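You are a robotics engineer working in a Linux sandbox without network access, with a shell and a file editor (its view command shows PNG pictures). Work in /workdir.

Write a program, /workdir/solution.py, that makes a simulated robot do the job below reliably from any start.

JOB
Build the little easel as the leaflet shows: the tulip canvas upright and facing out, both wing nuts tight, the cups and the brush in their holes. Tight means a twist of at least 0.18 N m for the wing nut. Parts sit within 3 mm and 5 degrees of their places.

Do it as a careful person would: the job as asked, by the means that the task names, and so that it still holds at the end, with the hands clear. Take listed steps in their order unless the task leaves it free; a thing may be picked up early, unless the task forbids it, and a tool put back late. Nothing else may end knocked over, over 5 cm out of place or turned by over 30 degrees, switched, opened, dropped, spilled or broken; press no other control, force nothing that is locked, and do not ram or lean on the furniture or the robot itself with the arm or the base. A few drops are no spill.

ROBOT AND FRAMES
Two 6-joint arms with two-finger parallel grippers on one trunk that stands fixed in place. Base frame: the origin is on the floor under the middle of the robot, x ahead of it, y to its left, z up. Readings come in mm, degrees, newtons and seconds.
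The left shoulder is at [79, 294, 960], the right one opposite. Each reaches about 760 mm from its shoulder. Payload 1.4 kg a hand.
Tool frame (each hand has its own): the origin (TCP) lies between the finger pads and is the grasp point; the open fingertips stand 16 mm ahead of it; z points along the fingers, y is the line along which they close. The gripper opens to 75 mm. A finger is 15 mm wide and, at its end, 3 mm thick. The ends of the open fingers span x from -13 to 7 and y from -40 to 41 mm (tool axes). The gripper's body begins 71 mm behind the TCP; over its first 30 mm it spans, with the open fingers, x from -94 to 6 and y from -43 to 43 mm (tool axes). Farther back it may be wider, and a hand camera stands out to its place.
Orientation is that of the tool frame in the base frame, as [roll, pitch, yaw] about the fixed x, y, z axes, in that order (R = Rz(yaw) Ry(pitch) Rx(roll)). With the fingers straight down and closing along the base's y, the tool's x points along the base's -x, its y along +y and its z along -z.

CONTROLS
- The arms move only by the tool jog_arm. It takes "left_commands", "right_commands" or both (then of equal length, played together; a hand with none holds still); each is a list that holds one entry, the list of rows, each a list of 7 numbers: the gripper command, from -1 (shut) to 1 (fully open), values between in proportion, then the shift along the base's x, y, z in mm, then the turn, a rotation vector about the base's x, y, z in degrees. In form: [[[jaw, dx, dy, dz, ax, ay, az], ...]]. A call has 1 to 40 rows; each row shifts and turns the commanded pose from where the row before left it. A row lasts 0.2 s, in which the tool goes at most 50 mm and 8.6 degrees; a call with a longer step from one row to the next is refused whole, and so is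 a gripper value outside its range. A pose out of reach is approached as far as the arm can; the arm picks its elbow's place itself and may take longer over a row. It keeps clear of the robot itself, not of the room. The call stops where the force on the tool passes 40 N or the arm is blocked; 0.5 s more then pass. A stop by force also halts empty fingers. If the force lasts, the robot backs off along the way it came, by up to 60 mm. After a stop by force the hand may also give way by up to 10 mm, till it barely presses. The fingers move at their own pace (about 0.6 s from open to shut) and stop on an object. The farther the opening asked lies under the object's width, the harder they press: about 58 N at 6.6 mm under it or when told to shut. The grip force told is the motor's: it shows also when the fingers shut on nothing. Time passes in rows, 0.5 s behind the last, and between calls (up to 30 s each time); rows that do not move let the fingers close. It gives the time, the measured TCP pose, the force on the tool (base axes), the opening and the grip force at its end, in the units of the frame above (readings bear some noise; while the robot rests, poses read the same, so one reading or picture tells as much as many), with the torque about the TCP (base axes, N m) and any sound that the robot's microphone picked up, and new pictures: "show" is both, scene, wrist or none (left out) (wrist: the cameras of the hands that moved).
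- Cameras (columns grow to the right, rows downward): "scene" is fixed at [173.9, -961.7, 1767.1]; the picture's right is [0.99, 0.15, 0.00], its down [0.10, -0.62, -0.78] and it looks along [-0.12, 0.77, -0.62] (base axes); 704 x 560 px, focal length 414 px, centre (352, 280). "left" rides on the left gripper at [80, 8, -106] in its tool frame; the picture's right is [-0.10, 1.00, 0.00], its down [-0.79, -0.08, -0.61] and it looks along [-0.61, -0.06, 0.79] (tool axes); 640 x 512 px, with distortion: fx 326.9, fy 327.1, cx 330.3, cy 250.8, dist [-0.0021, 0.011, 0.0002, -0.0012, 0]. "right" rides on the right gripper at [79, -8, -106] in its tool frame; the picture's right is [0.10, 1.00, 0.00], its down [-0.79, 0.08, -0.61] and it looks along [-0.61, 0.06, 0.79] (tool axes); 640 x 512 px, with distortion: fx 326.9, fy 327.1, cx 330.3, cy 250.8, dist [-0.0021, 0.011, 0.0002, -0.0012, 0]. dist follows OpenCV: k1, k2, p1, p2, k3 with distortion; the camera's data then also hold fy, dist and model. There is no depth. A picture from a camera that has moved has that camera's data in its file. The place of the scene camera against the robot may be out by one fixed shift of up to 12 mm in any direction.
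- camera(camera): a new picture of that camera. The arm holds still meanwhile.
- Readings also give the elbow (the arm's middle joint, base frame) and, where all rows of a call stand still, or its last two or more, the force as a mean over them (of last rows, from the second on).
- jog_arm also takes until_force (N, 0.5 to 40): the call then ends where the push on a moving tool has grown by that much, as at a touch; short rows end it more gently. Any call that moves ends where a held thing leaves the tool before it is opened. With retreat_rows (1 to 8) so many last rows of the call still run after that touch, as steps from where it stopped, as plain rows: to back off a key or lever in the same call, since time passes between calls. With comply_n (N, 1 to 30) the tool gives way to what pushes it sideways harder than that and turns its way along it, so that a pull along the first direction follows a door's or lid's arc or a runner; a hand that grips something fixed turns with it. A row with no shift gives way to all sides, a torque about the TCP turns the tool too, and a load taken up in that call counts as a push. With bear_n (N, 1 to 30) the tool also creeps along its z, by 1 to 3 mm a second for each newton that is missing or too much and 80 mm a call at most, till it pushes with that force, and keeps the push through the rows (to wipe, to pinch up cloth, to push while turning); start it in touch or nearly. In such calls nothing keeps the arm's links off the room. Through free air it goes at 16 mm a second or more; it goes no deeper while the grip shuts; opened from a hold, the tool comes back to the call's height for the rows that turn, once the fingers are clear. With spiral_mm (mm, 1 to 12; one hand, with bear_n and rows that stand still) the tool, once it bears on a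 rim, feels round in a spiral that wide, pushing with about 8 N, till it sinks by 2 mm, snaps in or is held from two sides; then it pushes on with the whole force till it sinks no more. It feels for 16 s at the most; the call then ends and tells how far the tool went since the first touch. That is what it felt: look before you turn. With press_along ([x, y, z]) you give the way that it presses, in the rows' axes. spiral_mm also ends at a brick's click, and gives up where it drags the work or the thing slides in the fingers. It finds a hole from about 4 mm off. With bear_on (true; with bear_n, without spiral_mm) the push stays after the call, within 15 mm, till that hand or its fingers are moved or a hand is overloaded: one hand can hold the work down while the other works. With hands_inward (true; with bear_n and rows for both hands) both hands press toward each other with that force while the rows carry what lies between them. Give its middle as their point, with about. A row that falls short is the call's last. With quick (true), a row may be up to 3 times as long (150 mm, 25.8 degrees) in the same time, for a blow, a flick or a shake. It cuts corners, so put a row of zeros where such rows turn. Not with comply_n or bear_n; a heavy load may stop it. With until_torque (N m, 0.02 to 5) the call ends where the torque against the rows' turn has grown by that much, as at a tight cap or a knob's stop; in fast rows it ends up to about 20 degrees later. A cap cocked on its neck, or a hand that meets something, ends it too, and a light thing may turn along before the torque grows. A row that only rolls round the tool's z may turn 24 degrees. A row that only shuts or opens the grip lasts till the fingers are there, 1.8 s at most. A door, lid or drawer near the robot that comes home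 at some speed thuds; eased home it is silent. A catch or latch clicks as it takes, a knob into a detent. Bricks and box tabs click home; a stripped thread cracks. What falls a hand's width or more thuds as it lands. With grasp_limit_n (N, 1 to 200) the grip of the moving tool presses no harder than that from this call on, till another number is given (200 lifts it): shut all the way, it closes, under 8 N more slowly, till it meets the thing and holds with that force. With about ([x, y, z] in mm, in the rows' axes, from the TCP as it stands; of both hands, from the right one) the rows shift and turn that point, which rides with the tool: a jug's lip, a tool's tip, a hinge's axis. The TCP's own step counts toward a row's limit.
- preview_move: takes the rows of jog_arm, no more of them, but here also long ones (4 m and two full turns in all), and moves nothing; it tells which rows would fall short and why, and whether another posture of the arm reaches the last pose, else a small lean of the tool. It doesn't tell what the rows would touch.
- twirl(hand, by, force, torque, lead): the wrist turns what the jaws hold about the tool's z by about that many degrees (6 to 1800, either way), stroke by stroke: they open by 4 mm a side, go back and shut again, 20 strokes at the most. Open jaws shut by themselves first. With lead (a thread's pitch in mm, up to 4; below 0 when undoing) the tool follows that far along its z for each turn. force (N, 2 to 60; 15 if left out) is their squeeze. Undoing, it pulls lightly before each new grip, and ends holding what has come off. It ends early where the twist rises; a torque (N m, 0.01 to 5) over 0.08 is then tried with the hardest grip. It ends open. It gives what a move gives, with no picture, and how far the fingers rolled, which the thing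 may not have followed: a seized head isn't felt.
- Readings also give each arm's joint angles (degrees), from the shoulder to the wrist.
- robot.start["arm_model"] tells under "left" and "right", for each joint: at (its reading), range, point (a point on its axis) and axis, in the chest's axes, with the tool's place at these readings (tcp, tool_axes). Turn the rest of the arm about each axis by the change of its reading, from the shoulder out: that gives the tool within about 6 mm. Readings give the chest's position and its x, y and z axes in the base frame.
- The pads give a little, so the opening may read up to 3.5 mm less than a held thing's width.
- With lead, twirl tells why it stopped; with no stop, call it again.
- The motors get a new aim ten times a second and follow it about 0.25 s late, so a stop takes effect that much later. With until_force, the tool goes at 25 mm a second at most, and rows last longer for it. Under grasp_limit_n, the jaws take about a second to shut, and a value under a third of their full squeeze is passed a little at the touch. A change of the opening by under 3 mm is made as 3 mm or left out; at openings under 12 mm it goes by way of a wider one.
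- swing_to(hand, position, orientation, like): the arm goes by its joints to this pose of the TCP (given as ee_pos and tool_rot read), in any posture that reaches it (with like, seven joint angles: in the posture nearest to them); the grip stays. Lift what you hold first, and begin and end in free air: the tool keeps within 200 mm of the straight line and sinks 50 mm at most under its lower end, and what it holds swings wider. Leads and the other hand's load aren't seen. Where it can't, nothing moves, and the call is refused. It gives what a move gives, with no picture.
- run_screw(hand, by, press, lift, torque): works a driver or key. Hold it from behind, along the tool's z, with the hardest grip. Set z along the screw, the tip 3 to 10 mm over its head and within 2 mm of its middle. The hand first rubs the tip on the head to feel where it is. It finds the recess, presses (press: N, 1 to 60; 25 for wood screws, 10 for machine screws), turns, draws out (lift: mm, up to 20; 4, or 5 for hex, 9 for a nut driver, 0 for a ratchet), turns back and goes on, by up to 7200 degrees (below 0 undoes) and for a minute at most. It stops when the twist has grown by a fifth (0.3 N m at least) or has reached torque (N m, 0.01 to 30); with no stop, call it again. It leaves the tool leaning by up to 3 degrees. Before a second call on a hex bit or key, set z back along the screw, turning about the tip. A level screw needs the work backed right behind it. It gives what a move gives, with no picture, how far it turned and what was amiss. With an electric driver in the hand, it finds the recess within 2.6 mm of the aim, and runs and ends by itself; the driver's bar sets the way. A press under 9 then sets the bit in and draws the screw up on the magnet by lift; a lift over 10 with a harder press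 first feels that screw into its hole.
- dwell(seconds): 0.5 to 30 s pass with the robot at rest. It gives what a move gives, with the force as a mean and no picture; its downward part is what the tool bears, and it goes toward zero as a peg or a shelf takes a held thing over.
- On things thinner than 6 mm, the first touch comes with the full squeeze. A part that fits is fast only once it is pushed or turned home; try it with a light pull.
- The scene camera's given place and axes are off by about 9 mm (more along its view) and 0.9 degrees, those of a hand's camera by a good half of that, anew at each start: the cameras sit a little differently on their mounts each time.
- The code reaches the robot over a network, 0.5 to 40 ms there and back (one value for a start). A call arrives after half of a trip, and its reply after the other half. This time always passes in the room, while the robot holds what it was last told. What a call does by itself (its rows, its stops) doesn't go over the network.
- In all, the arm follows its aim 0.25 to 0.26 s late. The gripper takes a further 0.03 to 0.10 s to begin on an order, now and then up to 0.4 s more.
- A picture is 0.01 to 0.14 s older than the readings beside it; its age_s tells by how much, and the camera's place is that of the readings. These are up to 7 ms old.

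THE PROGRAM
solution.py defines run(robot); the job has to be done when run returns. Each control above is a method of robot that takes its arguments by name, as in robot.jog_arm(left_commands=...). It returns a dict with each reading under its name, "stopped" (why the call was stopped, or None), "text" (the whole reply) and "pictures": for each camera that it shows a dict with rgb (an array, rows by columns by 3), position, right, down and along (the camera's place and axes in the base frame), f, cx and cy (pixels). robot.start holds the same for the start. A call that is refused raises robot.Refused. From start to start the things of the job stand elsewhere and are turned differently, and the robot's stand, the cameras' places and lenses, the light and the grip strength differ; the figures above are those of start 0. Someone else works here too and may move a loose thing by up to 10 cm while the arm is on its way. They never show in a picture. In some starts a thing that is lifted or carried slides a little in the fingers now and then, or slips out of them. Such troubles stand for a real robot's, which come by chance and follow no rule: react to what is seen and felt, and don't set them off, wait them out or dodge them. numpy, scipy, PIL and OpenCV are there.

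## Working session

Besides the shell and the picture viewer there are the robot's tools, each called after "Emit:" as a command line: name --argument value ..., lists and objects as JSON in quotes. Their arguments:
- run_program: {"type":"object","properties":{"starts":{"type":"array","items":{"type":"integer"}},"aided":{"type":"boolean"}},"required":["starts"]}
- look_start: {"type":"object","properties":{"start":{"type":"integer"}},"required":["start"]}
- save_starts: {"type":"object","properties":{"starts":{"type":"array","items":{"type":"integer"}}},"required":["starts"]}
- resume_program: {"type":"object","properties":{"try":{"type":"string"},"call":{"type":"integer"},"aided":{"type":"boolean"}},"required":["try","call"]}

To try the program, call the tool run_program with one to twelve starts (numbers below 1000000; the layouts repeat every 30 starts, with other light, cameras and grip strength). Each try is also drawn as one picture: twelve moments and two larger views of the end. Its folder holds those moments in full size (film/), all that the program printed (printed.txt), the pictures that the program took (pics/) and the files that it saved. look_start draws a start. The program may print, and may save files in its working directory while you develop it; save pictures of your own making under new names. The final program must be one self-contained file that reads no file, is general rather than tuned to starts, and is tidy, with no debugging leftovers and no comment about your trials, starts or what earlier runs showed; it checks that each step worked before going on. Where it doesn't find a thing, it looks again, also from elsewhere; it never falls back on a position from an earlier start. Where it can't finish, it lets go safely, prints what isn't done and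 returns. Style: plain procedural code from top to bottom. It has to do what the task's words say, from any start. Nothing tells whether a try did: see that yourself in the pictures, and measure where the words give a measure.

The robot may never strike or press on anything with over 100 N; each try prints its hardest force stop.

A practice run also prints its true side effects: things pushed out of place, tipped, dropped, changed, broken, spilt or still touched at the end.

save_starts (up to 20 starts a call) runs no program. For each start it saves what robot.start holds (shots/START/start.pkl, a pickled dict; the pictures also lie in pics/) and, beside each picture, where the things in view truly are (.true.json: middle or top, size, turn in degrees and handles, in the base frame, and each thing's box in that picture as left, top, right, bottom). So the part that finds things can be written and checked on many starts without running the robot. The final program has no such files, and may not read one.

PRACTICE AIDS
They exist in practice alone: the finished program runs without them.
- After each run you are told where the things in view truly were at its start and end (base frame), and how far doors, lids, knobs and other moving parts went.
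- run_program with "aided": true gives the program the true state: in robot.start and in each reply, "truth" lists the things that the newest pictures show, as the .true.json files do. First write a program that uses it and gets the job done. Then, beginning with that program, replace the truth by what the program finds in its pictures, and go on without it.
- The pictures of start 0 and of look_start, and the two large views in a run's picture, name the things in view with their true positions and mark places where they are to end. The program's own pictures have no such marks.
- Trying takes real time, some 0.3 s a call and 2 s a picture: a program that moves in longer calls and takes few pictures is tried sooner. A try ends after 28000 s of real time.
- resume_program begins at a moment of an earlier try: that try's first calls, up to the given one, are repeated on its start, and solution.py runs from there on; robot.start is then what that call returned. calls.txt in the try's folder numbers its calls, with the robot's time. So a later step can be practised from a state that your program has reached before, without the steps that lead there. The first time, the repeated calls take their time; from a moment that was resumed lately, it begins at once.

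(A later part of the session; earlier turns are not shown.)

```bash
cd /workdir && sed -n 470,913p src/work.py
```

```text
        view = dict(S['blank'][hand], pose=T @ S['mount'][hand])
        for_part, for_mate = around(view)
        C, E, X = inv(view['pose']) @ part, inv(view['pose']) @ W, adjoint(inv(part) @ W)
        spread = X @ np.linalg.inv(edge_info(view, mate, E, for_mate) + easel_known) @ X.T + slop(C, tips.mean(0))
        info = edge_info(view, held['model'], C, for_part)
        spread = np.linalg.inv(known + np.linalg.solve(np.eye(6) + info @ spread, info))
        at_tips = [across @ goal[:3, :3] @ adjoint(frame(-tip))[:3] for tip in tips]
        doubts.append(np.sqrt(max(np.trace(A @ spread @ A.T) for A in at_tips)))
    for k in np.argsort(doubts)[:4]:
        try:
            travel(hand, options[k], 75)
            log('watch', len(options), np.sort(doubts)[[0, len(doubts) // 2]], options[k][:3, 3])
            return [hand]
        except Trouble:
            continue
    return []


def see_base(view, reach=5):
    """Fits the base to the view, near where it was last seen."""
    base = S['things']['base']
    prior, others = inv(view['pose']) @ base['pose'], in_front(view, 'base')
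    start = best_shift(view, base['model'], prior, reach, others)
    result = fit(view, base['model'], start, [6, 6, 1.5, 0.3, 0.3, 2], others, (4, 2.5, 1.5, 1, 0.8), prior)
    result['pose'] = view['pose'] @ result['C']
    log_fit(view, 'base', base['model'], result, others, gap(base['pose'], result['pose']))
    return result


def follow_base(views, reach=5):
    """Notes where the base has been pushed to, if it has. True if it was seen."""
    base = S['things']['base']
    good = [r for r in (see_base(view, reach) for view in views) if r['support'] > 0.65 and r['count'] > 70]
    if good:
        moved = np.average([gap(base['pose'], r['pose'])[[0, 1, 5]] for r in good], 0, [r['count'] ** 2 for r in good])
        if norm(moved[:2]) > 2.5 or abs(moved[2]) > 0.6:
            log('easel moved', moved)
            base['pose'] = nudged(base['pose'], moved)
    return len(good) > 0


def see_mate(view, step, others):
    """Fits the part of the easel that the step's part goes into."""
    mate, known = easel_parts(step)
    prior = inv(view['pose']) @ S['things']['base']['pose']
    starts = (prior, best_shift(view, mate, prior, 9, others))
    result = max((fit(view, mate, start, known, others, (3, 2, 1.5, 1, 0.8), prior) for start in starts), key=lambda r: r['support'])
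    log_fit(view, 'mate', mate, result, others, untwist(inv(prior) @ result['C']))
    return result


def known_about(T, shifts, turns):
    """A prior in a model's frame, from spreads along and about the axes of a frame T in it."""
    back = adjoint(inv(T))
    return back.T @ np.diag(1 / np.square([*shifts, *turns])) @ back


def evidence(result, prior, hold, spread):
    """What a fit's edges alone tell about the change from its prior, given a further spread: a weight and a pull."""
    damp = np.linalg.inv(np.eye(6) + result['info'] @ spread) * (result['support'] > 0.45)
    return damp @ result['info'], damp @ (result['info'] + hold) @ untwist(inv(prior) @ result['C'])


def see_held(view, others):
    """Fits the held part in its own hand's view, and follows it if it has slid between the pads."""
    held = S['held']
    to_camera = inv(view['pose']) @ tool(held['hand'])
    prior, pads = to_camera @ held['taken'], inv(held['taken']) @ PAD
    hold = known_about(pads, (1, 0.25, 1), (0.4, 0.7, 0.4))
    result = fit(view, held['model'], prior, hold, others, (2.5, 1.5, 1, 0.8))
    if result['support'] < (0.5 if result['count'] < 80 else 0.75):
        loose = known_about(pads, (4, 0.4, 4), (0.7, 6, 0.7))
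        starts = [prior @ pads @ shift(x, 0, z) @ ry(turn) @ inv(pads) for x, z, turn in SLIDES]
        best = max((fit(view, held['model'], start, loose, others, prior=prior) for start in starts), key=lambda r: r['support'])
        if best['support'] > max(result['support'] + 0.15, 0.65):
            log('slid in the hand', result['support'], best['support'], untwist(inv(prior @ pads) @ best['C'] @ pads))
            prior, hold, held['taken'] = best['C'], hold / 4, inv(to_camera) @ best['C']
            result = fit(view, held['model'], prior, hold, others, (1.5, 1, 0.8))
    log_fit(view, 'held ' + held['name'], held['model'], result, others, untwist(inv(prior @ pads) @ result['C'] @ pads))
    return result['support'], hold, *evidence(result, prior, hold, slop(prior, pads[:3, 3]))


SLIDES = [(0, 0, 0), (0, 0, 4), (4, 0, 0), (-4, 0, 0), (0, 0, 6), (0, 0, -6), (0, 0, 13), (0, 0, -13)]


def line_up(step, hands):
    """Measures how the held part stands to its place in the easel, with the cameras of these hands, its own first.

    Two small errors are weighed, both in the part's frame: of the hand against the easel, and of the part in the hand.
    True if the part was seen in the hand.
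    """
    held, views = S['held'], [look(hand) for hand in hands]
    seen = follow_base(views)
    W, tip = S['things']['base']['pose'], np.mean(step['tips'], 0)
    known = easel_parts(step)[1]
    support, hold, weight, own_pull = see_held(views[0], around(views[0])[0])
    X = inv(W) @ tool(held['hand']) @ held['taken']
    total, pull, both = np.zeros((12, 12)), np.concatenate([np.zeros(6), own_pull]), np.hstack([np.eye(6)] * 2)
    total[:6, :6], total[6:, 6:] = known_about(inv(held['taken']), (2.5, 2.5, 2.5), (0.5, 0.5, 0.5)), hold + weight
    for view in views:
        for_part, for_mate = around(view)
        prior = inv(view['pose']) @ W
        mate = see_mate(view, step, for_mate)
        seen |= mate['support'] > 0.4
        if view is views[0]:
            weight, more = evidence(mate, prior, known, slop(prior, apply(X, tip)))
            total[:6, :6] += adjoint(X).T @ weight @ adjoint(X)
            pull[:6] -= adjoint(X).T @ more
        elif mate['support'] > 0.45:
            so_far, A = both @ np.linalg.solve(total, pull), adjoint(inv(X))
            spread = A @ np.linalg.inv(mate['info'] + known) @ A.T + slop(mate['C'] @ X, tip)
            hold = np.linalg.inv(both @ np.linalg.solve(total, both.T) + spread) / 2
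            prior = mate['C'] @ X @ twist(so_far)
            part = fit(view, held['model'], prior, hold, for_part, (3, 2, 1.5, 1, 0.8))
            log_fit(view, held['name'], held['model'], part, for_part, untwist(inv(prior) @ part['C']))
            weight, more = evidence(part, prior, hold, spread)
            total += both.T @ weight @ both
            pull += both.T @ (more + weight @ so_far)
    if not seen:
        S['doubts'].add('base')
        raise Trouble('the easel is not where it was')
    change = np.linalg.solve(total, pull)
    log('line_up', change, np.sqrt(np.diag(both @ np.linalg.solve(total, both.T))))
    held['pose'] = held['taken'] @ twist(both @ change)
    return support > 0.5


def ramp(keys):
    """Rows between key rows; the first number of a key tells how many rows lead to it."""
    keys = np.array(keys, float)
    return np.concatenate([keys[:1, 1:]] + [np.linspace(a[1:], b[1:], int(b[0]) + 1)[1:] for a, b in zip(keys, keys[1:])])


def leaning(step, goal, signs):
    """The tool's poses, forces and bearing points that work a part in: it lands leaning, so that one edge dips into the
    hole, slides till that edge meets the hole's wall, and is then set straight."""
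    held, W = S['held'], S['things']['base']['pose']
    out = W[:3, :3] @ step['out']
    u, v = signs[0] * W[:3, 0], signs[1] * np.cross(out, W[:3, 0])
    mouth = frame(out * step['lead']) @ W @ goal @ inv(held['pose'])
    tips = apply(held['pose'], np.array(step['tips'], float))
    first = tips[(apply(mouth, tips) @ u).argmax()]
    lean, swing = (5.0, 0.0) if len(tips) == 1 else (3.0, 1.3)
    # rows, lean to u and to v, swing of the far tip, slide along u and v, height, force along u and v, press, way to the middle
    k = ramp([(0, lean, 5, -swing, -2.2, -2.2, 5, 0, 0, 0, 0), (4, lean, 5, -swing, -2.2, -2.2, -1.5, 0, 0, 0, 0),
              (2, lean, 5, -swing, -2.2, -2.2, -1.5, 0, 0, 1, 0), (6, lean, 5, -swing, 1.2, 1.2, -1.5, 0.7, 0.7, 1, 0),
              (2, lean, 5, -swing, 1.2, 1.2, -3, 0.7, 0.7, 1.2, 0), (5, 0, 5, -swing, 0, 1.2, -4, 0, 0.7, 1.2, 1),
              (5, 0, 5, swing, 0, 1.2, -4, 0, 0.7, 1.2, 1), (5, 0, 0, 0, 0, 0, -5, 0, 0, 1.5, 1),
              (2, 0.7, 0, 0, 0, 0, -5, 0, 0, 1.8, 1), (2, -0.7, -1, 0, 0, 0, -5, 0, 0, 1.8, 1), (2, 0, 0, 0, 0, 0, -5, 0, 0, 1.8, 1)])
    k[:, 5] = np.maximum(k[:, 5], -0.9 / stiffness(held['hand'], mouth, first, out))
    u2, v2, pivot = step['sense'] * u, step['sense'] * v, apply(mouth, first)
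    turns = rot(k[:, :3] @ [np.cross(out, u), np.cross(out, v), np.cross(v2, u)])
    poses = frame(pivot + k[:, 3:6] @ [u2, v2, out], turns) @ frame(-pivot) @ mouth
    return poses, k[:, 6:9] @ [u2, v2, -out], first + k[:, 9:] * (tips.mean(0) - first)


def height_of(step, goal):
    """How far the held part's tips still are from home, the farthest of them."""
    held, W = S['held'], S['things']['base']['pose']
    tips = np.array(step['tips'], float)
    return ((apply(inv(W) @ tool(held['hand']) @ held['pose'], tips) - apply(goal, tips)) @ step['out']).max()


def way_in(step, goal, height):
    """The tool's pose with the held part so high over its home."""
    return S['things']['base']['pose'] @ frame(step['out'] * height) @ goal @ inv(S['held']['pose'])


def turned(T, point, turns):
    """The tool's pose turned about one of its points by each of the rotation vectors."""
    return frame(apply(T, point), rot(turns)) @ frame(-apply(T, point)) @ T


def relax(hand):
    """Takes the strain off a hand that is held fast."""
    for _ in range(2):
        drive(hand, [tool(hand)] * 2)


def press_home(step, goal, hands):
    """Pushes the entered part home, harder and with a wiggle where it sticks. True if it got there."""
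    held, W = S['held'], S['things']['base']['pose']
    hand, out, tip = held['hand'], W[:3, :3] @ step['out'], apply(held['pose'], np.mean(step['tips'], 0))
    S['goal'][hand] = way_in(step, goal, max(min(height_of(step, goal), step['lead'] - 5), 0))
    glide(hand, way_in(step, goal, -1), 6, push=-out * step['force'][0] / 2, point=tip)
    log('home?', height_of(step, goal), off_by(hand, way_in(step, goal, 0), tip))
    T = way_in(step, goal, 0)
    wiggle = np.array([(1, 0), (0, 1), (-1, 0), (0, -1), (0, 0), (0, 0)]) @ [W[:3, 0], np.cross(out, W[:3, 0])] * 0.8
    for force in step['force']:
        drive(hand, turned(T, tip, wiggle), -out * force, tip, (6, 2))
        log('pushed', force, height_of(step, goal), off_by(hand, T, tip), gap(T, tool(hand))[3:], S['now'][hand + '_force'])
        if height_of(step, goal) < 0.8:
            break
    drive(hand, [T] * 2, pace=(6, 2))
    log('eased', height_of(step, goal), off_by(hand, T, tip))
    return height_of(step, goal) < 3


def centre_home(step, goal, hands):
    """Stands the canvas down in the middle of the groove, along which it can slide."""
    held, along = S['held'], S['things']['base']['pose'][:3, 0]
    hand, lead = held['hand'], 0.0
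    for attempt in range(6):
        S['goal'][hand], T = tool(hand), frame(along * lead) @ way_in(step, goal, 0)
        settle(hand, shift(z=4) @ T, held['pose'][:3, 3], 1.0, tries=2)
        drive(hand, shift(z=np.array([2, 0, -1, -1, -1])) @ T, -np.array([0, 0, 0, 1, 2])[:, None] * UP, held['pose'][:3, 3])
        line_up(step, hands)
        aside = off_by(hand, way_in(step, goal, 0), held['pose'][:3, 3]) @ along
        log('aside', aside, height_of(step, goal))
        if abs(aside) < 1.0:
            break
        lead -= aside / 2
    return height_of(step, goal) < 3


def see_nut(hand, pose):
    """Where the nut stands on its stud and how it is turned, seen between the open fingers; None if it isn't there."""
    view = look(hand)
    prior = inv(view['pose']) @ pose
    best = fit(view, NUT, best_shift(view, NUT, prior, 6), [2, 2, 1, 0.5, 0.5, 1.5], (), (3, 2, 1.5, 1, 0.8), prior)
    if best['support'] < 0.62:
        starts = [best_shift(view, NUT, prior @ rz(turn), 12) for turn in range(0, 180, 12)]
        best = max((fit(view, NUT, start, [3, 3, 1, 0.5, 0.5, 5]) for start in starts), key=lambda r: r['support'])
    seen = view['pose'] @ best['C']
    log_fit(view, 'nut', NUT, best, (), gap(pose, seen))
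    return frame(seen[:3, 3]) @ rz(yaw_of(seen)) if best['support'] > 0.55 else None


def turn_nut(hand, at, grip, start, end):
    """Turns the gripped nut clockwise from start to end, slowly once it bites. True if it is tight."""
    def trails(turn):
        return wrap(yaw_of(tool(hand) @ inv(grip)) - turn)

    if drive(hand, frame(at) @ rz(np.linspace(start, end, 13)[1:]) @ grip, pace=(30, 8), until_torque=0.15) and trails(end) < 1.3:
        log('stroke', start - end, trails(end), opening(hand))
        return False
    for turn in np.arange(end + trails(end) - 3, end - 4, -3):
        drive(hand, [frame(at) @ rz(turn) @ grip] * 3)
        log('tighten', turn - end, trails(turn), S['now'][hand + '_ft_torque'][2])
        if trails(turn) > TIGHT and abs(S['now'][hand + '_ft_torque'][2]) > 0.28:
            return True
    return False


def screw_home(step, goal, hands):
    """Runs the caught nut down in quarter turns, holding it by the hub and by the wing tips in turn, till it is tight."""
    line_up(step, hands)
    log('caught?', height_of(step, goal))
    if height_of(step, goal) > step['lead'] - 1.6:
        return False
    held, S['held'] = S['held'], None
    hand, grip = held['hand'], inv(held['pose'])
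    end, nut = yaw_of(S['things']['base']['pose'] @ goal) - 90, tool(hand) @ held['pose']
    start, unseen = end + 90, 0
    for stroke in range(48):
        if turn_nut(hand, nut[:3, 3], grip, start, end):
            S['held'] = dict(held, width=opening(hand))
            return True
        nut = tool(hand) @ inv(grip)
        nut, grip = frame(nut[:3, 3]) @ rz(yaw_of(nut)), shift(z=1) @ inv(held['pose'])
        drive(hand, [tool(hand)] * 3 + list(frame(nut[:3, 3]) @ rz(np.linspace(end, end + 90, 13)) @ grip), pace=(30, 8), width=46)
        seen = see_nut(hand, nut)
        nut, unseen = (nut, unseen + 1) if seen is None else (seen, 0)
        start = min(end + 12 + (yaw_of(nut) - end - 12) % 90, end + 96)
        settle(hand, frame(nut[:3, 3]) @ rz(start) @ grip, held['pose'][:3, 3], 1.2, tries=2)
        set_grip(hand, 0, 2)
        if opening(hand) < 9 or unseen > 5:
            break
    raise Trouble('the ' + held['name'] + ' could not be tightened')


TIGHT = 1.9


def drop_home(step, goal, hands):
    """Lowers the washer till the fingertips are just over the crossbar. True if it is seen to be on the stud."""
    held = S['held']
    S['goal'][held['hand']] = way_in(step, goal, height_of(step, goal))
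    glide(held['hand'], way_in(step, goal, 3), 2)
    seen = line_up(step, hands)
    off = off_by(held['hand'], way_in(step, goal, 0), held['pose'][:3, 3])
    log('home?', seen, off, (tool(held['hand']) @ held['pose'])[2, 2])
    return seen and norm(off[:2]) < 3 and off[2] < 6.5


def twist_in(step, goal, hands):
    """Twists the entered peg on, under a push that the loose base can bear. True if it is far enough in to stay."""
    held = S['held']
    hand, out, tip = held['hand'], S['things']['base']['pose'][:3, :3] @ step['out'], apply(held['pose'], step['tips'][0])
    for force in step['force']:
        k = ramp([(0, 0, force / 2), (2, 0, force)] + [(3, 8, force), (3, -8, force)] * 4 + [(3, 0, force)])
        drive(hand, turned(way_in(step, goal, max(height_of(step, goal) - 2, 0)), tip, k[:, :1] * out), -k[:, 1:] * out, tip)
        drive(hand, [way_in(step, goal, height_of(step, goal))] * 3)
        line_up(step, hands)
        depth = step['lead'] - height_of(step, goal)
        log('twisted', force, depth, off_by(hand, way_in(step, goal, 0), tip))
        if not 1.5 < depth < 6:
            break
    return depth > 3


def insert(step, goal, hands):
    """Works the held part into the mouth of its place and then home."""
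    held, lead = S['held'], step['lead']
    hand, out = held['hand'], S['things']['base']['pose'][:3, :3] @ step['out']
    strokes = np.array([leaning(step, goal, signs)[0][[0, 6, 14, 24]] for signs in step['leans']])
    q, slack = solve_arm(hand, strokes)
    free = clearance(hand, q.reshape(-1, 6), opening(hand), obstacles(hand)).reshape(slack.shape)
    ease = np.minimum(slack.min(1), 6) + np.minimum(free.min(1), 3) * 2
    order = [int(k) for k in np.argsort(-ease) if ease[k] > min(ease.max() - 2, 4)]
    log('leans', slack.min(1), free.min(1), order)
    for attempt in range(12):
        settle(hand, way_in(step, goal, lead + 6), apply(held['pose'], np.mean(step['tips'], 0)), 1.5, out, 2)
        line_up(step, hands)
        poses, forces, points = leaning(step, goal, step['leans'][order[attempt % len(order)]])
        settle(hand, poses[0], points[0], 1.0, out, 3)
        drive(hand, poses[1:], forces[1:], points[1:])
        log('entered?', attempt, height_of(step, goal) - lead, off_by(hand, poses[-1], points[-1]))
        if height_of(step, goal) < lead - step['bite'] and step['finish'](step, goal, hands):
            return
        drive(hand, [tool(hand)] * 2)
    raise Trouble('the ' + held['name'] + ' did not go in')


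def bring(step, goal):
    """Takes the held part to just before its place, and the other hand to where it can watch. Gives the hands that see it."""
    hand = S['held']['hand']
    travel(hand, S['things']['base']['pose'] @ frame(step['hover']) @ goal @ inv(S['held']['pose']))
    hands = [hand] + watch(step, goal, [way_in(step, goal, 0), way_in(step, goal, step['lead'])])
    line_up(step, hands)
    return hands


# ---------------------------------------------------------------- checking a fitted part, and pinching a peg home

def see_fitted(view, name, step):
    """How the part that was let go sits in the easel, or None if the view doesn't show it there; and the easel's pose."""
    thing = S['things'][name]
    follow_base([view])
    thing['pose'] = S['things']['base']['pose'] @ thing['seat']
    mate, slide = see_mate(view, step, in_front(view, 'base')), 4 * (step['kind'] == 'peg')
    prior, others = mate['C'] @ thing['seat'], in_front(view, name)
    hold = firmness(thing['seat'], 1.2 + slide * np.abs(step['out']), (1.5, 1.5, 1.5))
    starts = [mate['C'] @ frame(step['out'] * way * slide) @ thing['seat'] for way in {0, -1, 1, -2, -3, 2} if slide or way == 0]
    part = max((fit(view, thing['model'], start, hold, others, (3, 2, 1.5, 1, 0.8)) for start in starts), key=lambda r: r['support'])
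    seat, line = inv(mate['C']) @ part['C'], unit(apply(inv(mate['C']), (0, 0, 0)) - thing['seat'][:3, 3])
    off = gap(thing['seat'], seat)[:3] * (1 - np.abs(step['out']) * (slide > 0))
    log_fit(view, 'placed ' + name, thing['model'], part, others, gap(step['goal'], seat))
    log('placed', name, view['hand'], mate['support'], part['count'], part['support'], gap(step['goal'], seat)[:3], norm(off - line * (off @ line)))
    there = part['support'] > 0.56 and part['count'] > 20 and norm(off - line * (off @ line)) < 3
    return seat if there else None, view['pose'] @ mate['C']


def is_there(name, step):
    """True if a hand's camera shows the part in its place, from where the hands are or from another side."""
    for turn, hand in enumerate([S['things'][name]['by'], OTHER[S['things'][name]['by']]] * 3):
        if turn > 1:
            poses = lookouts(hand, S['things'][name]['pose'][:3, 3], 160 + 20 * turn, obstacles(hand))
            if len(poses) == 0:
                continue
            travel(hand, poses[0], 75)
        if see_fitted(look(hand), name, step)[0] is not None:
            return True
    return False


PINCH = np.array([-3.0, 0.0, 7.0])


def pinch_costs(hand, step, things, least=2):
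    """The least cost of setting the fingers before a peg and behind its upright, first straight and then askew.

    Gives that cost and, in the base's frame, the tool's two poses; the hand comes from the upright's outer side.
    """
    outward = 90 - 90 * np.sign(step['goal'][0, 3])
    flip, pitch, roll, askew = np.array([(180 * (pitch > 0), pitch, roll, askew) for pitch in (-46, -50, -55, -60, 60, 63)
                                         for roll in (0, -4, 4) for askew in (-33, 33)]).T
    poses = np.array([step['goal'] @ shift(y=-4) @ rx(roll) @ rz(outward + flip + turn) @ ry(-pitch) @ frame(R=DOWN) @ frame(-PINCH)
                      for turn in (0 * askew, askew)])
    stations = np.concatenate([poses, shift(y=-8) @ poses[:1], shift(y=-8) @ poses[:1] @ shift(z=-30), poses[1:] @ shift(z=-30)])
    cost = effort(hand, things['base']['pose'] @ stations, 75, scenery(things), least) + np.abs(roll) / 4 + (pitch > 0)
    return cost.min(), poses[:, cost.argmin()]


def pinch(hand, end, width):
    """Shuts the fingers bit by bit from that opening on, while the tool goes to end, and opens them again."""
    poses = np.concatenate([[S['goal'][hand]] * 3, between(S['goal'][hand], end, 10), [end] * 4])
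    S['goal'][hand] = end
    send(hand, forward(hand, beyond(hand, solve_arm(hand, poses)[0])), ramp([(0, width + 8), (3, width), (10, 29), (3, 25)])[:, 0], grasp_limit_n=200)
    log('pinched', opening(hand), S['now'][hand + '_gripper_force'], gap(end, tool(hand)))
    set_grip(hand, 68)


def pinch_home(name, step):
    """Squeezes the entered peg into its upright. True once it is seen to be home.

    The straight pinch ends when the peg's tip comes out behind and meets the finger; the askew one leaves room for the tip,
    and a last straight one sets the peg square again.
    """
    costs, poses = both_hands(pinch_costs, step, S['things'])
    log('pinch', costs)
    if np.isinf(costs.min()):
        raise Trouble('there is no room to press the ' + name + ' home')
    hand, (straight, askew) = list(SIDE)[costs.argmin()], poses[costs.argmin()]
    park(OTHER[hand])
    travel(hand, S['things']['base']['pose'] @ shift(y=-6) @ straight @ shift(z=-30), 75)
    for attempt in range(5):
        seat, W = see_fitted(look(hand), name, step)
        log_truth(name)
        if seat is not None:
            S['things'][name]['seat'] = seat
        proud = (S['things'][name]['seat'] - step['goal'])[:3, 3] @ step['out']
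        if seat is not None and proud < 1.5 + 0.3 * attempt or seat is None and attempt > 0:
            break
        if proud > 6:
            settle(hand, W @ shift(y=1 - proud / 2) @ straight, PINCH, 1.5, tries=2, width=75)
            pinch(hand, W @ shift(y=-1) @ straight, 38 + proud)
        glide(hand, W @ straight)
        settle(hand, W @ shift(y=-1) @ askew, PINCH, 1.5, tries=2)
        pinch(hand, W @ askew, 44)
        glide(hand, W @ shift(y=2) @ straight)
        pinch(hand, S['goal'][hand], 46)
        glide(hand, W @ straight @ shift(z=-30), width=75)
    return seat is not None and proud < 2.7


def step(kind, place, lead, hover, tips=((0, 0, 0),), out=UP, force=(2.5, 5, 10), sense=1, bite=3.2, finish=press_home,
         leans=((1, 1), (1, -1), (-1, -1), (-1, 1))):
    return dict(kind=kind, goal=shift(*place), lead=lead, hover=np.array(hover, float), tips=tips, out=np.array(out, float),
                force=force, sense=sense, bite=bite, finish=finish, leans=leans)


ENDS = [(x, 0, 0) for x in POSTS]
ONE_WAY = ((1, -1), (-1, -1))
STEPS = ([step('upright', (x, 35, 0), 18, (0, 0, 48), [(0, 0, -18)]) for x in POSTS[::-1]]
         + [step('peg', (x, 27.2, 22), 20, (0, -42, 18), [(0, 20, 0)], (0, -1, 0), (2.5, 3, 3.5),
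                 bite=1.2, finish=twist_in, leans=ONE_WAY) for x in POSTS]
         + [step('ledge', (0, 35, 29), 131, (0, 0, 178), ENDS, sense=-1),
            step('canvas', (0, 16.3, 42), 13, (0, -22, 42), ENDS, finish=centre_home, leans=ONE_WAY),
            step('clamp', (0, 35, 132), 28, (0, 0, 75), ENDS, sense=-1),
            step('crossbar', (0, 35, 160), 23, (0, 0, 48), ENDS, sense=-1)]
         + [step('washer', (x, 35, 172), 11, (0, 0, 36), sense=-1, finish=drop_home) for x in POSTS]
         + [step('nut', (x, 35, 174), 9, (0, 0, 34), sense=-1, bite=0.8, finish=screw_home) for x in POSTS]
         + [step('cup', (x, -50, -16), 16, (0, 0, 45)) for x in (-45, 45)] + [step('brush', (103, -48, -16), 16, (0, 0, 45))])
```

```bash
cd /workdir && cat src/ctl.py src/plan.py src/parts.py
```

```text
# ---------------------------------------------------------------- moving

class Trouble(Exception):
    """A step did not work out; the text says how."""


def reading(hand):
    now = S['now']
    return frame(now[hand + '_ee_pos'], Rotation.from_euler('xyz', now[hand + '_tool_rot'], degrees=True).as_matrix())


def angles(hand):
    return joints(hand, reading(hand))[0]


def tool(hand):
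    return true_pose(hand, angles(hand))


def opening(hand):
    return S['now'][hand + '_opening']


def send(hand, aims, width=None, **options):
    """Plays the aims (commanded poses) row by row. True if the call ran to its end."""
    jaws = np.zeros(len(aims)) + (S['jaw'][hand] if width is None else np.clip(width / 37.5 - 1, -1, 1))
    S['jaw'][hand] = jaws[-1]
    for first in range(0, len(aims), 40):
        part = np.concatenate([[S['aim'][hand]], aims[first:first + 40]])
        rows = np.column_stack([jaws[first:first + 40], gap(part[:-1], part[1:])]).tolist()
        S['now'] = S['robot'].jog_arm(**{hand + '_commands': [rows]}, **options)
        short = S['now']['stopped'] or 'out of reach' in S['now']['text']
        log_call(hand, part, options)
        S['aim'][hand] = reading(hand) if short else part[-1]
        check_hold(hand)
        if short:
            return False
    return True


def check_hold(hand):
    """Notes a part that has slipped out of the fingers as lying somewhere below them."""
    held = S['held']
    if held and held['hand'] == hand and (opening(hand) < held['width'] - 4 or 'left the tool' in str(S['now']['stopped'])):
        pose = tool(hand) @ held['pose']
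        under = shift(*pose[:2, 3], TABLE) @ rz(yaw_of(pose @ inv(KINDS[held['kind']]['rest']))) @ KINDS[held['kind']]['rest']
        S['things'][held['name']] = new_thing(held['kind'], held['source'] if norm((pose - held['source'])[:2, 3]) < 15 else under)
        S['held'], S['goal'][hand] = None, tool(hand)
        S['doubts'].add(held['name'])
        raise Trouble('the ' + held['name'] + ' slipped out of the fingers')


def new_thing(kind, pose):
    return {'kind': kind, 'model': KINDS[kind]['model'], 'pose': pose}


def in_rows(hand, path, pace):
    """Cuts a path of joint angles into commanded poses, at most pace mm and degrees apart."""
    aims = [S['aim'][hand]]
    for a, b in zip([joints(hand, aims[0])[0]] + list(path[:-1]), path):
        count = int(np.abs(b - a).max() / 9) + 1
        while True:
            poses = np.concatenate([aims[-1:], forward(hand, np.linspace(a, b, count + 1)[1:])])
            steps = gap(poses[:-1], poses[1:])
            excess = max(norm(steps[:, :3]).max() / pace[0], norm(steps[:, 3:]).max() / pace[1])
            if excess <= 1:
                break
            count = int(count * excess) + 1
        aims += list(poses[1:])
    return np.array(aims[1:])


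def set_grip(hand, width, rows=3, **options):
    send(hand, np.array([S['aim'][hand]] * rows), width, **options)


def commanded(hand):
    return joints(hand, S['aim'][hand])[0]


def leverage(hand, q, point):
    """For each joint, the shift (m) of a point of the tool and its turn, per radian."""
    links = chain(hand, q)
    axes = joint_axes(hand, links)
    at = (links[6][..., :3, :3] * np.asarray(point, float)[..., None, :]).sum(-1) + links[6][..., :3, 3]
    arms = at[..., None, :] - np.stack([link[..., :3, 3] for link in links[:6]], -2)
    return np.concatenate([np.cross(axes, arms) / 1000, axes], -1)


def stiffness(hand, T, point, way):
    """The force (N) for each mm that a point of the tool, held in line, is commanded beyond a stop."""
    J = leverage(hand, solve_arm(hand, T)[0], point)[:, :3]
    return way @ np.linalg.solve(1000 * J.T @ (np.radians(1 / STIFFNESS)[:, None] * J), way)


def beyond(hand, q, push=(0, 0, 0), point=(0, 0, 0)):
    """The command with which the soft joints reach q, bear the load, and push (N) with a point of the tool."""
    loads, held = [(point, push)], S['held']
    if held and held['hand'] == hand:
        loads.append((apply(held['pose'], KINDS[held['kind']]['middle']), UP * held['weight']))
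    torque = sum((leverage(hand, q, at)[..., :3] * np.asarray(force, float)[..., None, :]).sum(-1) for at, force in loads)
    return np.clip(q + S['lag'][hand] + torque / STIFFNESS, Q_LOW + 0.5, Q_HIGH - 0.5)


def drive(hand, poses, push=(0, 0, 0), point=(0, 0, 0), pace=(30, 6), **options):
    """Takes the tool through true poses."""
    S['goal'][hand] = poses[-1]
    return send(hand, in_rows(hand, beyond(hand, solve_arm(hand, np.asarray(poses))[0], push, point), pace), **options)


def glide(hand, T, step=12.0, **options):
    """Goes straight to T, in rows of step mm at most."""
    way = gap(S['goal'][hand], T)
    count = int(max(norm(way[:3]) / step, norm(way[3:]) / 5)) + 1
    return drive(hand, between(S['goal'][hand], T, count), **options)


def off_by(hand, T, point):
    return apply(tool(hand), point) - apply(T, point)


def settle(hand, T, point=(0, 0, 0), within=1.0, way=UP, tries=4, **options):
    """Goes to T through free air and corrects till the point is within so many mm, twice that along the way."""
    offs = []
    for attempt in range(tries):
        glide(hand, T, **options)
        off = off_by(hand, T, point)
        offs.append(off)
        if norm(off - way * (off @ way) / 2) < within:
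            break
        S['lag'][hand] += 0.5 * np.clip(solve_arm(hand, T)[0] - angles(hand), -2, 2)
    log('  settle', *offs)


# ---------------------------------------------------------------- calibration

def look(hand):
    """A picture of the hand's camera, with the camera's pose and the hand itself masked out."""
    reply = S['robot'].camera(camera=hand)
    view = make_view(reply['pictures'][hand])
    view.update(hand=hand, q=angles(hand), opening=opening(hand))
    view['pose'] = camera_pose(hand, view['q'])
    view['blocked'] = cover(view, gripper(round(view['opening'])), inv(S['mount'][hand]), 3)
    log_view(view, reply)
    return view


def misses(sights, marks):
    out = np.zeros((len(sights), 6))
    for hand in SIDE:
        own = [i for i, sight in enumerate(sights) if sight['hand'] == hand]
        if own:
            q, C, mark = (np.array([sights[i][key] for i in own]) for key in ('q', 'C', 'mark'))
            out[own] = untwist(inv(marks[mark]) @ camera_pose(hand, q) @ C)
    return out


def note_sight(view, result, mark):
    """Keeps a measured pose of something that stands still, for the arm's calibration."""
    slop = adjoint(inv(S['mount'][view['hand']] @ result['C'])) * [0.5, 0.5, 0.5, 0.12, 0.12, 0.12]
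    spread = np.linalg.inv(result['info'] + np.eye(6) * 1e-3) + slop @ slop.T
    S['sights'].append({'hand': view['hand'], 'q': view['q'], 'C': result['C'], 'mark': mark,
                        'weight': np.linalg.inv(np.linalg.cholesky(spread))})


def calibrate():
    """Adjusts both arms' errors and the places of the things seen till all sights agree."""
    sights, size = S['sights'], len(ARM_USUAL)
    weights = np.array([sight['weight'] for sight in sights])
    own = np.array([sight['mark'] for sight in sights])
    for scale in (30, 8, 4, 3):
        marks = np.array(S['marks'])
        miss = misses(sights, marks)
        J = np.zeros((len(sights), 6, 2 * size + 3 * len(marks)))
        for k in range(size):
            for hand in SIDE:
                S['errors'][hand][k] += 0.01
            change = (misses(sights, marks) - miss) / 0.01
            for i, hand in enumerate(SIDE):
                S['errors'][hand][k] -= 0.01
                J[:, :, i * size + k] = change * np.array([sight['hand'] == hand for sight in sights])[:, None]
        for k, step in enumerate(np.eye(3) * 0.01):
            J[np.arange(len(sights)), :, 2 * size + 3 * own + k] = (misses(sights, nudged(marks, step)) - miss) / 0.01
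        miss = (weights @ miss[..., None])[..., 0]
        trust = 1 / np.sqrt(1 + (norm(miss) / scale) ** 2)
        J = ((weights @ J) * trust[:, None, None]).reshape(6 * len(sights), -1)
        hold = 1 / np.concatenate([ARM_SPREAD, ARM_SPREAD, np.full(3 * len(marks), 100.0)]) ** 2
        away = np.concatenate([S['errors'][hand] - ARM_USUAL for hand in SIDE] + [np.zeros(3 * len(marks))])
        step = -np.linalg.solve(J.T @ J + np.diag(hold), J.T @ (miss * trust[:, None]).ravel() + hold * away)
        for i, hand in enumerate(SIDE):
            S['errors'][hand] += step[i * size:(i + 1) * size]
        S['marks'] = list(nudged(marks, step[2 * size:].reshape(-1, 3)))
    log('calibrate', len(sights), np.sort(norm(miss))[[len(miss) // 2, -1]], *[S['errors'][hand].round(1) for hand in SIDE])


def nudged(T, step):
    """The pose slid over the table and turned about its own origin by step (x, y, yaw)."""
    step = np.asarray(step, float)
    return frame(T[..., :3, 3] + step * [1, 1, 0], (rz(step[..., 2]) @ T)[..., :3, :3])


def begin(robot):
    S.clear()
    S.update(robot=robot, now=robot.start, sights=[], marks=[], jaw={hand: 1.0 for hand in SIDE},
             errors={hand: ARM_USUAL.copy() for hand in SIDE}, mount={hand: mount(hand) for hand in SIDE})
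    S.update(aim={hand: reading(hand) for hand in SIDE}, goal={hand: tool(hand) for hand in SIDE},
             lag={hand: np.zeros(6) for hand in SIDE}, things={}, held=None, blank={}, doubts=set(), failed=[], keep_off=[],
             table=np.array([[100, -820], [860, 840]]), prepared=0, done=0, unchecked=None, upset=False)


def find_camera(hand):
    views = []
    for width in (30, 50, 75):
        set_grip(hand, width, 4)
        views.append(look(hand))
        views[-1]['blocked'][:] = 0
    S['mount'][hand], support = find_mount(hand, views)
    S['blank'][hand] = {key: views[-1][key] for key in ('hand', 'fx', 'fy', 'cx', 'cy', 'dist')}
    S['blank'][hand]['blocked'] = cover(views[-1], gripper(75), inv(S['mount'][hand]), 3)
    log('mount', hand, untwist(inv(mount(hand)) @ S['mount'][hand]), support)


# ---------------------------------------------------------------- keeping clear

def bounds(model):
    """The model's bodies as boxes (low and high corner) in its own frame."""
    return np.array([(body['corners'].min(0), body['corners'].max(0)) for body in model['solids']])


@functools.lru_cache(200)
def hand_balls(width):
    """The hand with its camera as balls (x, y, z, radius) in the tool frame."""
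    rows = [(14.5, 1.5, -3.5, 2), (8, 2, -10, 3), (0, 2.8, -17, 3), (-10, 3.8, -25, 4), (-22, 6, -33, 3), (-35, 9, -41, 3),
            (-48, 11.5, -53, 3), (-66, 13, -80, 4)]
    balls = [(x, s * (width / 2 + r), z, r) for z, r, back, count in rows for x in np.linspace(back, 5.6 - r, count) for s in (-1, 1)]
    balls += [(x, y, -82, 21) for x in (-76, -44, -12) for y in (-27, 0, 27)]
    balls += [(-48, 0, -125, 40), (-46, 0, -160, 42), (0, 0, -122, 13), (25, 0, -122, 13), (50, 0, -122, 13)]
    return np.array(balls)


def fill(model, size=17.0):
    """Balls that cover a model."""
    balls = []
    for low, high in bounds(model):
        counts = np.ceil((high - low) / size).astype(int)
        cell = (high - low) / counts
        balls += [(*(low + cell * (np.array(i) + 0.5)), norm(cell) / 2) for i in np.ndindex(*counts)]
    return np.array(balls)


def arm_balls(hand, q, width, load=None):
    """The centres (stack, ball, xyz) and radii of the balls that make up the arm, its hand and its load."""
    links = frame(S['errors'][hand][12:15]) @ np.array(chain(hand, true_joints(hand, q)))
    own = np.vstack([hand_balls(round(width)), [*apply(S['mount'][hand], (0, 0, -11)), 14]] + ([] if load is None else [load]))
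    centres = [apply(links[6], own[:, :3]), apply(links[4], [(0, 0, 0), (52, 0, 0), (0, 0, 74)]),
               apply(links[2], [(0, 0, 0), (65, 0, 55), (125, 0, 60), (185, 0, 60)])]
    return np.concatenate(centres, -2), np.concatenate([own[:, 3], [42, 36, 45, 48, 42, 40, 40]])


def boxes_of(model, pose):
    return [(inv(pose), low, high) for low, high in bounds(model)]


def without(*names):
    return {name: thing for name, thing in S['things'].items() if name not in names}


def scenery(things):
    """Boxes for the robot's stand and for these things."""
    boxes = [(np.eye(4), np.array(low, float), np.array(high, float)) for low, high in ROBOT]
    return boxes + [box for thing in things.values() for box in boxes_of(thing['model'], thing['pose'])]


def arm_boxes(hand, q, width=75, load=None, margin=0):
    centres, radii = arm_balls(hand, q, width, load)
    return [(np.eye(4), c - r - margin, c + r + margin) for c, r in zip(centres, radii) if r > 5]


def obstacles(hand):
    """All that an arm has to keep off just now, but the table top."""
    other = OTHER[hand]
    return scenery(S['things']) + S['keep_off'] + arm_boxes(other, angles(other), opening(other), margin=25)


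def room(centres, radii, boxes, cap=40.0):
    """The least distance (at most cap) from each stack's balls to the boxes."""
    least = np.full(len(centres), cap)
    lows, highs = (centres - radii[:, None]).min(1) - cap, (centres + radii[:, None]).max(1) + cap
    for T, low, high in boxes:
        middle, half = apply(inv(T), (low + high) / 2), np.abs(T[:3, :3].T) @ (high - low) / 2
        near = np.nonzero(((middle + half > lows) & (middle - half < highs)).all(1))[0]
        if len(near):
            out = np.abs(apply(T, centres[near]) - (low + high) / 2) - (high - low) / 2
            distance = norm(np.maximum(out, 0)) + np.minimum(out.max(-1), 0) - radii
            least[near] = np.minimum(least[near], distance.min(1))
    return least


def clearance(hand, q, width, boxes, load=None, floor=TABLE):
    centres, radii = arm_balls(hand, q, width, load)
    height = centres[..., 2] - radii - floor
    return np.minimum(room(centres, radii, boxes), (height + np.where(radii < 4, 8, 0)).min(1))


def route(hand, start, goal, width, boxes, load=None):
    """Joint angles to pass on a free way from start to goal, or None. The room asked for grows away from both ends."""
    ends = np.array([start, goal])
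    tight = np.minimum(clearance(hand, ends, width, boxes, load, TABLE + 35) - 1.5, 3)
    places = true_pose(hand, ends)
    chance = np.random.default_rng(0)

    def free(path, most):
        q = np.vstack([np.linspace(a, b, int((np.abs(b - a) * LEVERS).sum() / 14) + 2) for a, b in zip([start] + path, path)])
        gone = norm(true_pose(hand, q)[:, None, :3, 3] - places[:, :3, 3])
        needed = np.minimum(most, (tight + np.where(tight < 0, 0.15, most / 150) * gone).min(1))
        return all((clearance(hand, q[some], width, boxes, load, TABLE + 35) >= needed[some]).all()
                   for some in (slice(None, None, 7), slice(None)))

    def beside(T, offset):
        return np.clip(solve_arm(hand, frame(offset) @ T)[0], Q_LOW + 4, Q_HIGH - 4)

    def ways():
        yield [goal]
        for level in np.arange(places[:, 2, 3].min() + 40, 1180, 40):
            yield [beside(T, UP * (level - T[2, 3])) for T in places if level > T[2, 3]] + [goal]
        for attempt in range(300):
            first, last = (beside(T, chance.uniform([-80, -60, 0], [30, 60, 150]) * chance.uniform(0.2, 1)) for T in places)
            middle = (first + last) / 2 + chance.normal(0, 1, 6) * [15, 15, 15, 20, 15, 20] - [0, 20, 0, 0, 0, 0]
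            yield [first, np.clip(middle, Q_LOW + 4, Q_HIGH - 4), last, goal]

    return next((path for most in (22, 12, 6) for path in ways() if free(path, most)), None)


LEVERS = np.array([7, 7, 6, 4, 3, 2])
ROBOT = [((-150, -446, 788), (172, 446, 868)), ((-60, -60, 860), (60, 60, 1800)),
         ((5, 245, 860), (115, 355, 1010)), ((5, -355, 860), (115, -245, 1010))]
LEAFLET = shape(8, outline([(-210, 0, 1), (210, 0, 1), (210, 167, 265), (-210, 167, 265)]),
                *[{'solids': [solid([(x, y, z) for x in (-210, 210) for z in (low, low + 33) for y in (0.63 * z + 1, 193)])]}
                  for low in range(0, 264, 33)])


def grips(spots, yaws, pitches, width, lying=np.eye(4), best=0):
    """Ways to hold a part: the tool's pose in the part's frame, the width held and a cost.

    A spot is (x, y, height of the lowest fingertip corner, cost); with a pitch over 0 the hand leans to its camera's side.
    """
    found = []
    for (x, y, z, cost), yaw, pitch in itertools.product(spots, yaws, pitches):
        p = np.radians(pitch)
        z = z + 6 * np.cos(p) + max(7 * np.sin(p), -3.5 * np.sin(p))
        pose = inv(lying) @ shift(x, y, z) @ rz(yaw) @ ry(-pitch) @ frame(R=DOWN) @ inv(PAD)
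        found.append({'pose': pose, 'width': width, 'cost': cost + ((pitch - best) / 45) ** 2})
    return found


def spins(turn, step, about_point=(0, 0, 0)):
    return frame(about_point) @ turn(np.arange(0, 360, step)) @ inv(frame(about_point))


PAD = shift(-1.5, 0, 10)
PITCHES = (-32, -24, -16, -8, 0, 10, 20, 30, 38, 45, 51)
LYING = shift(z=7.8) @ ry(90)
ONLY = np.eye(4)[None]

# For each kind of part: its model, how it rests on the table, the turns that leave it the same, and the ways to hold it.
KINDS = {
    'base': dict(model=BASE, colour='wood', levels=(5, 24), weight=1.5, middle=(0, -50, -5), rest=shift(z=26), same=ONLY,
                 grips=grips([(0, -50, -10, 0)], (90, -90), PITCHES[1:], 58.5, best=15)),
    'upright': dict(model=UPRIGHT, colour='wood', levels=(3, 12), weight=0.33, middle=(0, 0, 70), rest=LYING, same=spins(rz, 180),
                    grips=grips([(z, 0, 2.5, abs(z - 70) / 80) for z in (45, 70, 95)], (0, 180), PITCHES + (42, 48), 15.6, LYING)),
    'peg': dict(model=PEG, colour='dark', levels=(4, 10), weight=0.03, middle=(0, -9, 0), rest=shift(z=7), same=spins(ry, 90),
                grips=grips([(0, -13, -4.8, 0)], (90, -90), PITCHES + (48,), 13.8)),
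    'ledge': dict(model=LEDGE, colour='wood', levels=(3, 24), weight=1.3, middle=(0, -10, 12), rest=shift(), same=ONLY,
                  grips=grips([(x, -10.3, 9, abs(x) / 60) for x in (-78, -72, -35, 0, 35, 72, 78)], (0, 180), PITCHES + (48,), 50.8)),
    'canvas': dict(model=CANVAS, colour='paper', levels=(40, 75, 88), weight=0.6, middle=(0, 0, 45), rest=shift(), same=ONLY,
                   askew=(3, 6, 8, 10), grips=grips([(x, 0, 68, abs(x) / 40) for x in (-60, -45, -30, -20, -10, 0, 10, 20, 30, 45, 60)],
                                                    (0, 180), PITCHES + (60, 70), 12)),
    'clamp': dict(model=CLAMP, colour='dark', levels=(2, 10), weight=0.62, middle=(0, -15, 6), rest=shift(), same=ONLY,
                  grips=grips([(x, -14.6, 2.5, abs(x) / 30) for x in (-25, -12, 0, 12, 25)], (0, 180), PITCHES, 56)),
    'crossbar': dict(model=CROSSBAR, colour='wood', levels=(2, 10), weight=0.25, middle=(0, 0, 6), rest=shift(), same=spins(rz, 180),
                     grips=grips([(x, 0, 2.5, abs(x) / 30) for x in (-25, -12, 0, 12, 25)], (0,), PITCHES, 22)),
    'washer': dict(model=WASHER, askew=(), colour='steel', levels=(1,), weight=0.04, middle=(0, 0, 1), rest=shift(), same=spins(rz, 10), grips=grips([(0, 0, -2.5, 0)], (0,), PITCHES[2:-2], 20, best=8)),
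    'nut': dict(model=NUT, colour='brass', levels=(4, 9), weight=0.15, middle=(0, 0, 7), rest=shift(), same=spins(rz, 180), grips=grips([(0, 0, 2.5, 0)], (0,), PITCHES, 13.8, best=25)),
    'cup': dict(model=CUP, askew=(), colour='blue', levels=(5, 38), weight=0.15, force=12, middle=(0, 0, 20), rest=shift(), same=spins(rz, 15), grips=grips([(0, 0, 25, 0)], (0,), PITCHES, 33, best=15)),
    'brush': dict(model=BRUSH, askew=(), colour='red', levels=(4,), weight=0.06, middle=(0, 0, 65), rest=shift(z=4.8) @ ry(90), same=spins(rz, 15), grips=grips([(0, 0, 55, 0)], (0,), PITCHES, 9.6, best=30)),
    'rack': dict(model=RACK, colour='wood', levels=(1, 7), rest=shift()),
    'stand': dict(model=joined((STAND, np.eye(4)), (CANVAS, shift(z=5))), sign=block(-50, 50, -21, -7, 0, 18), colour='wood',
                  levels=(3, 15), rest=shift()),
    'leaflet': dict(model=LEAFLET, colour='paper', levels=(0,), rest=shift()),
}
```

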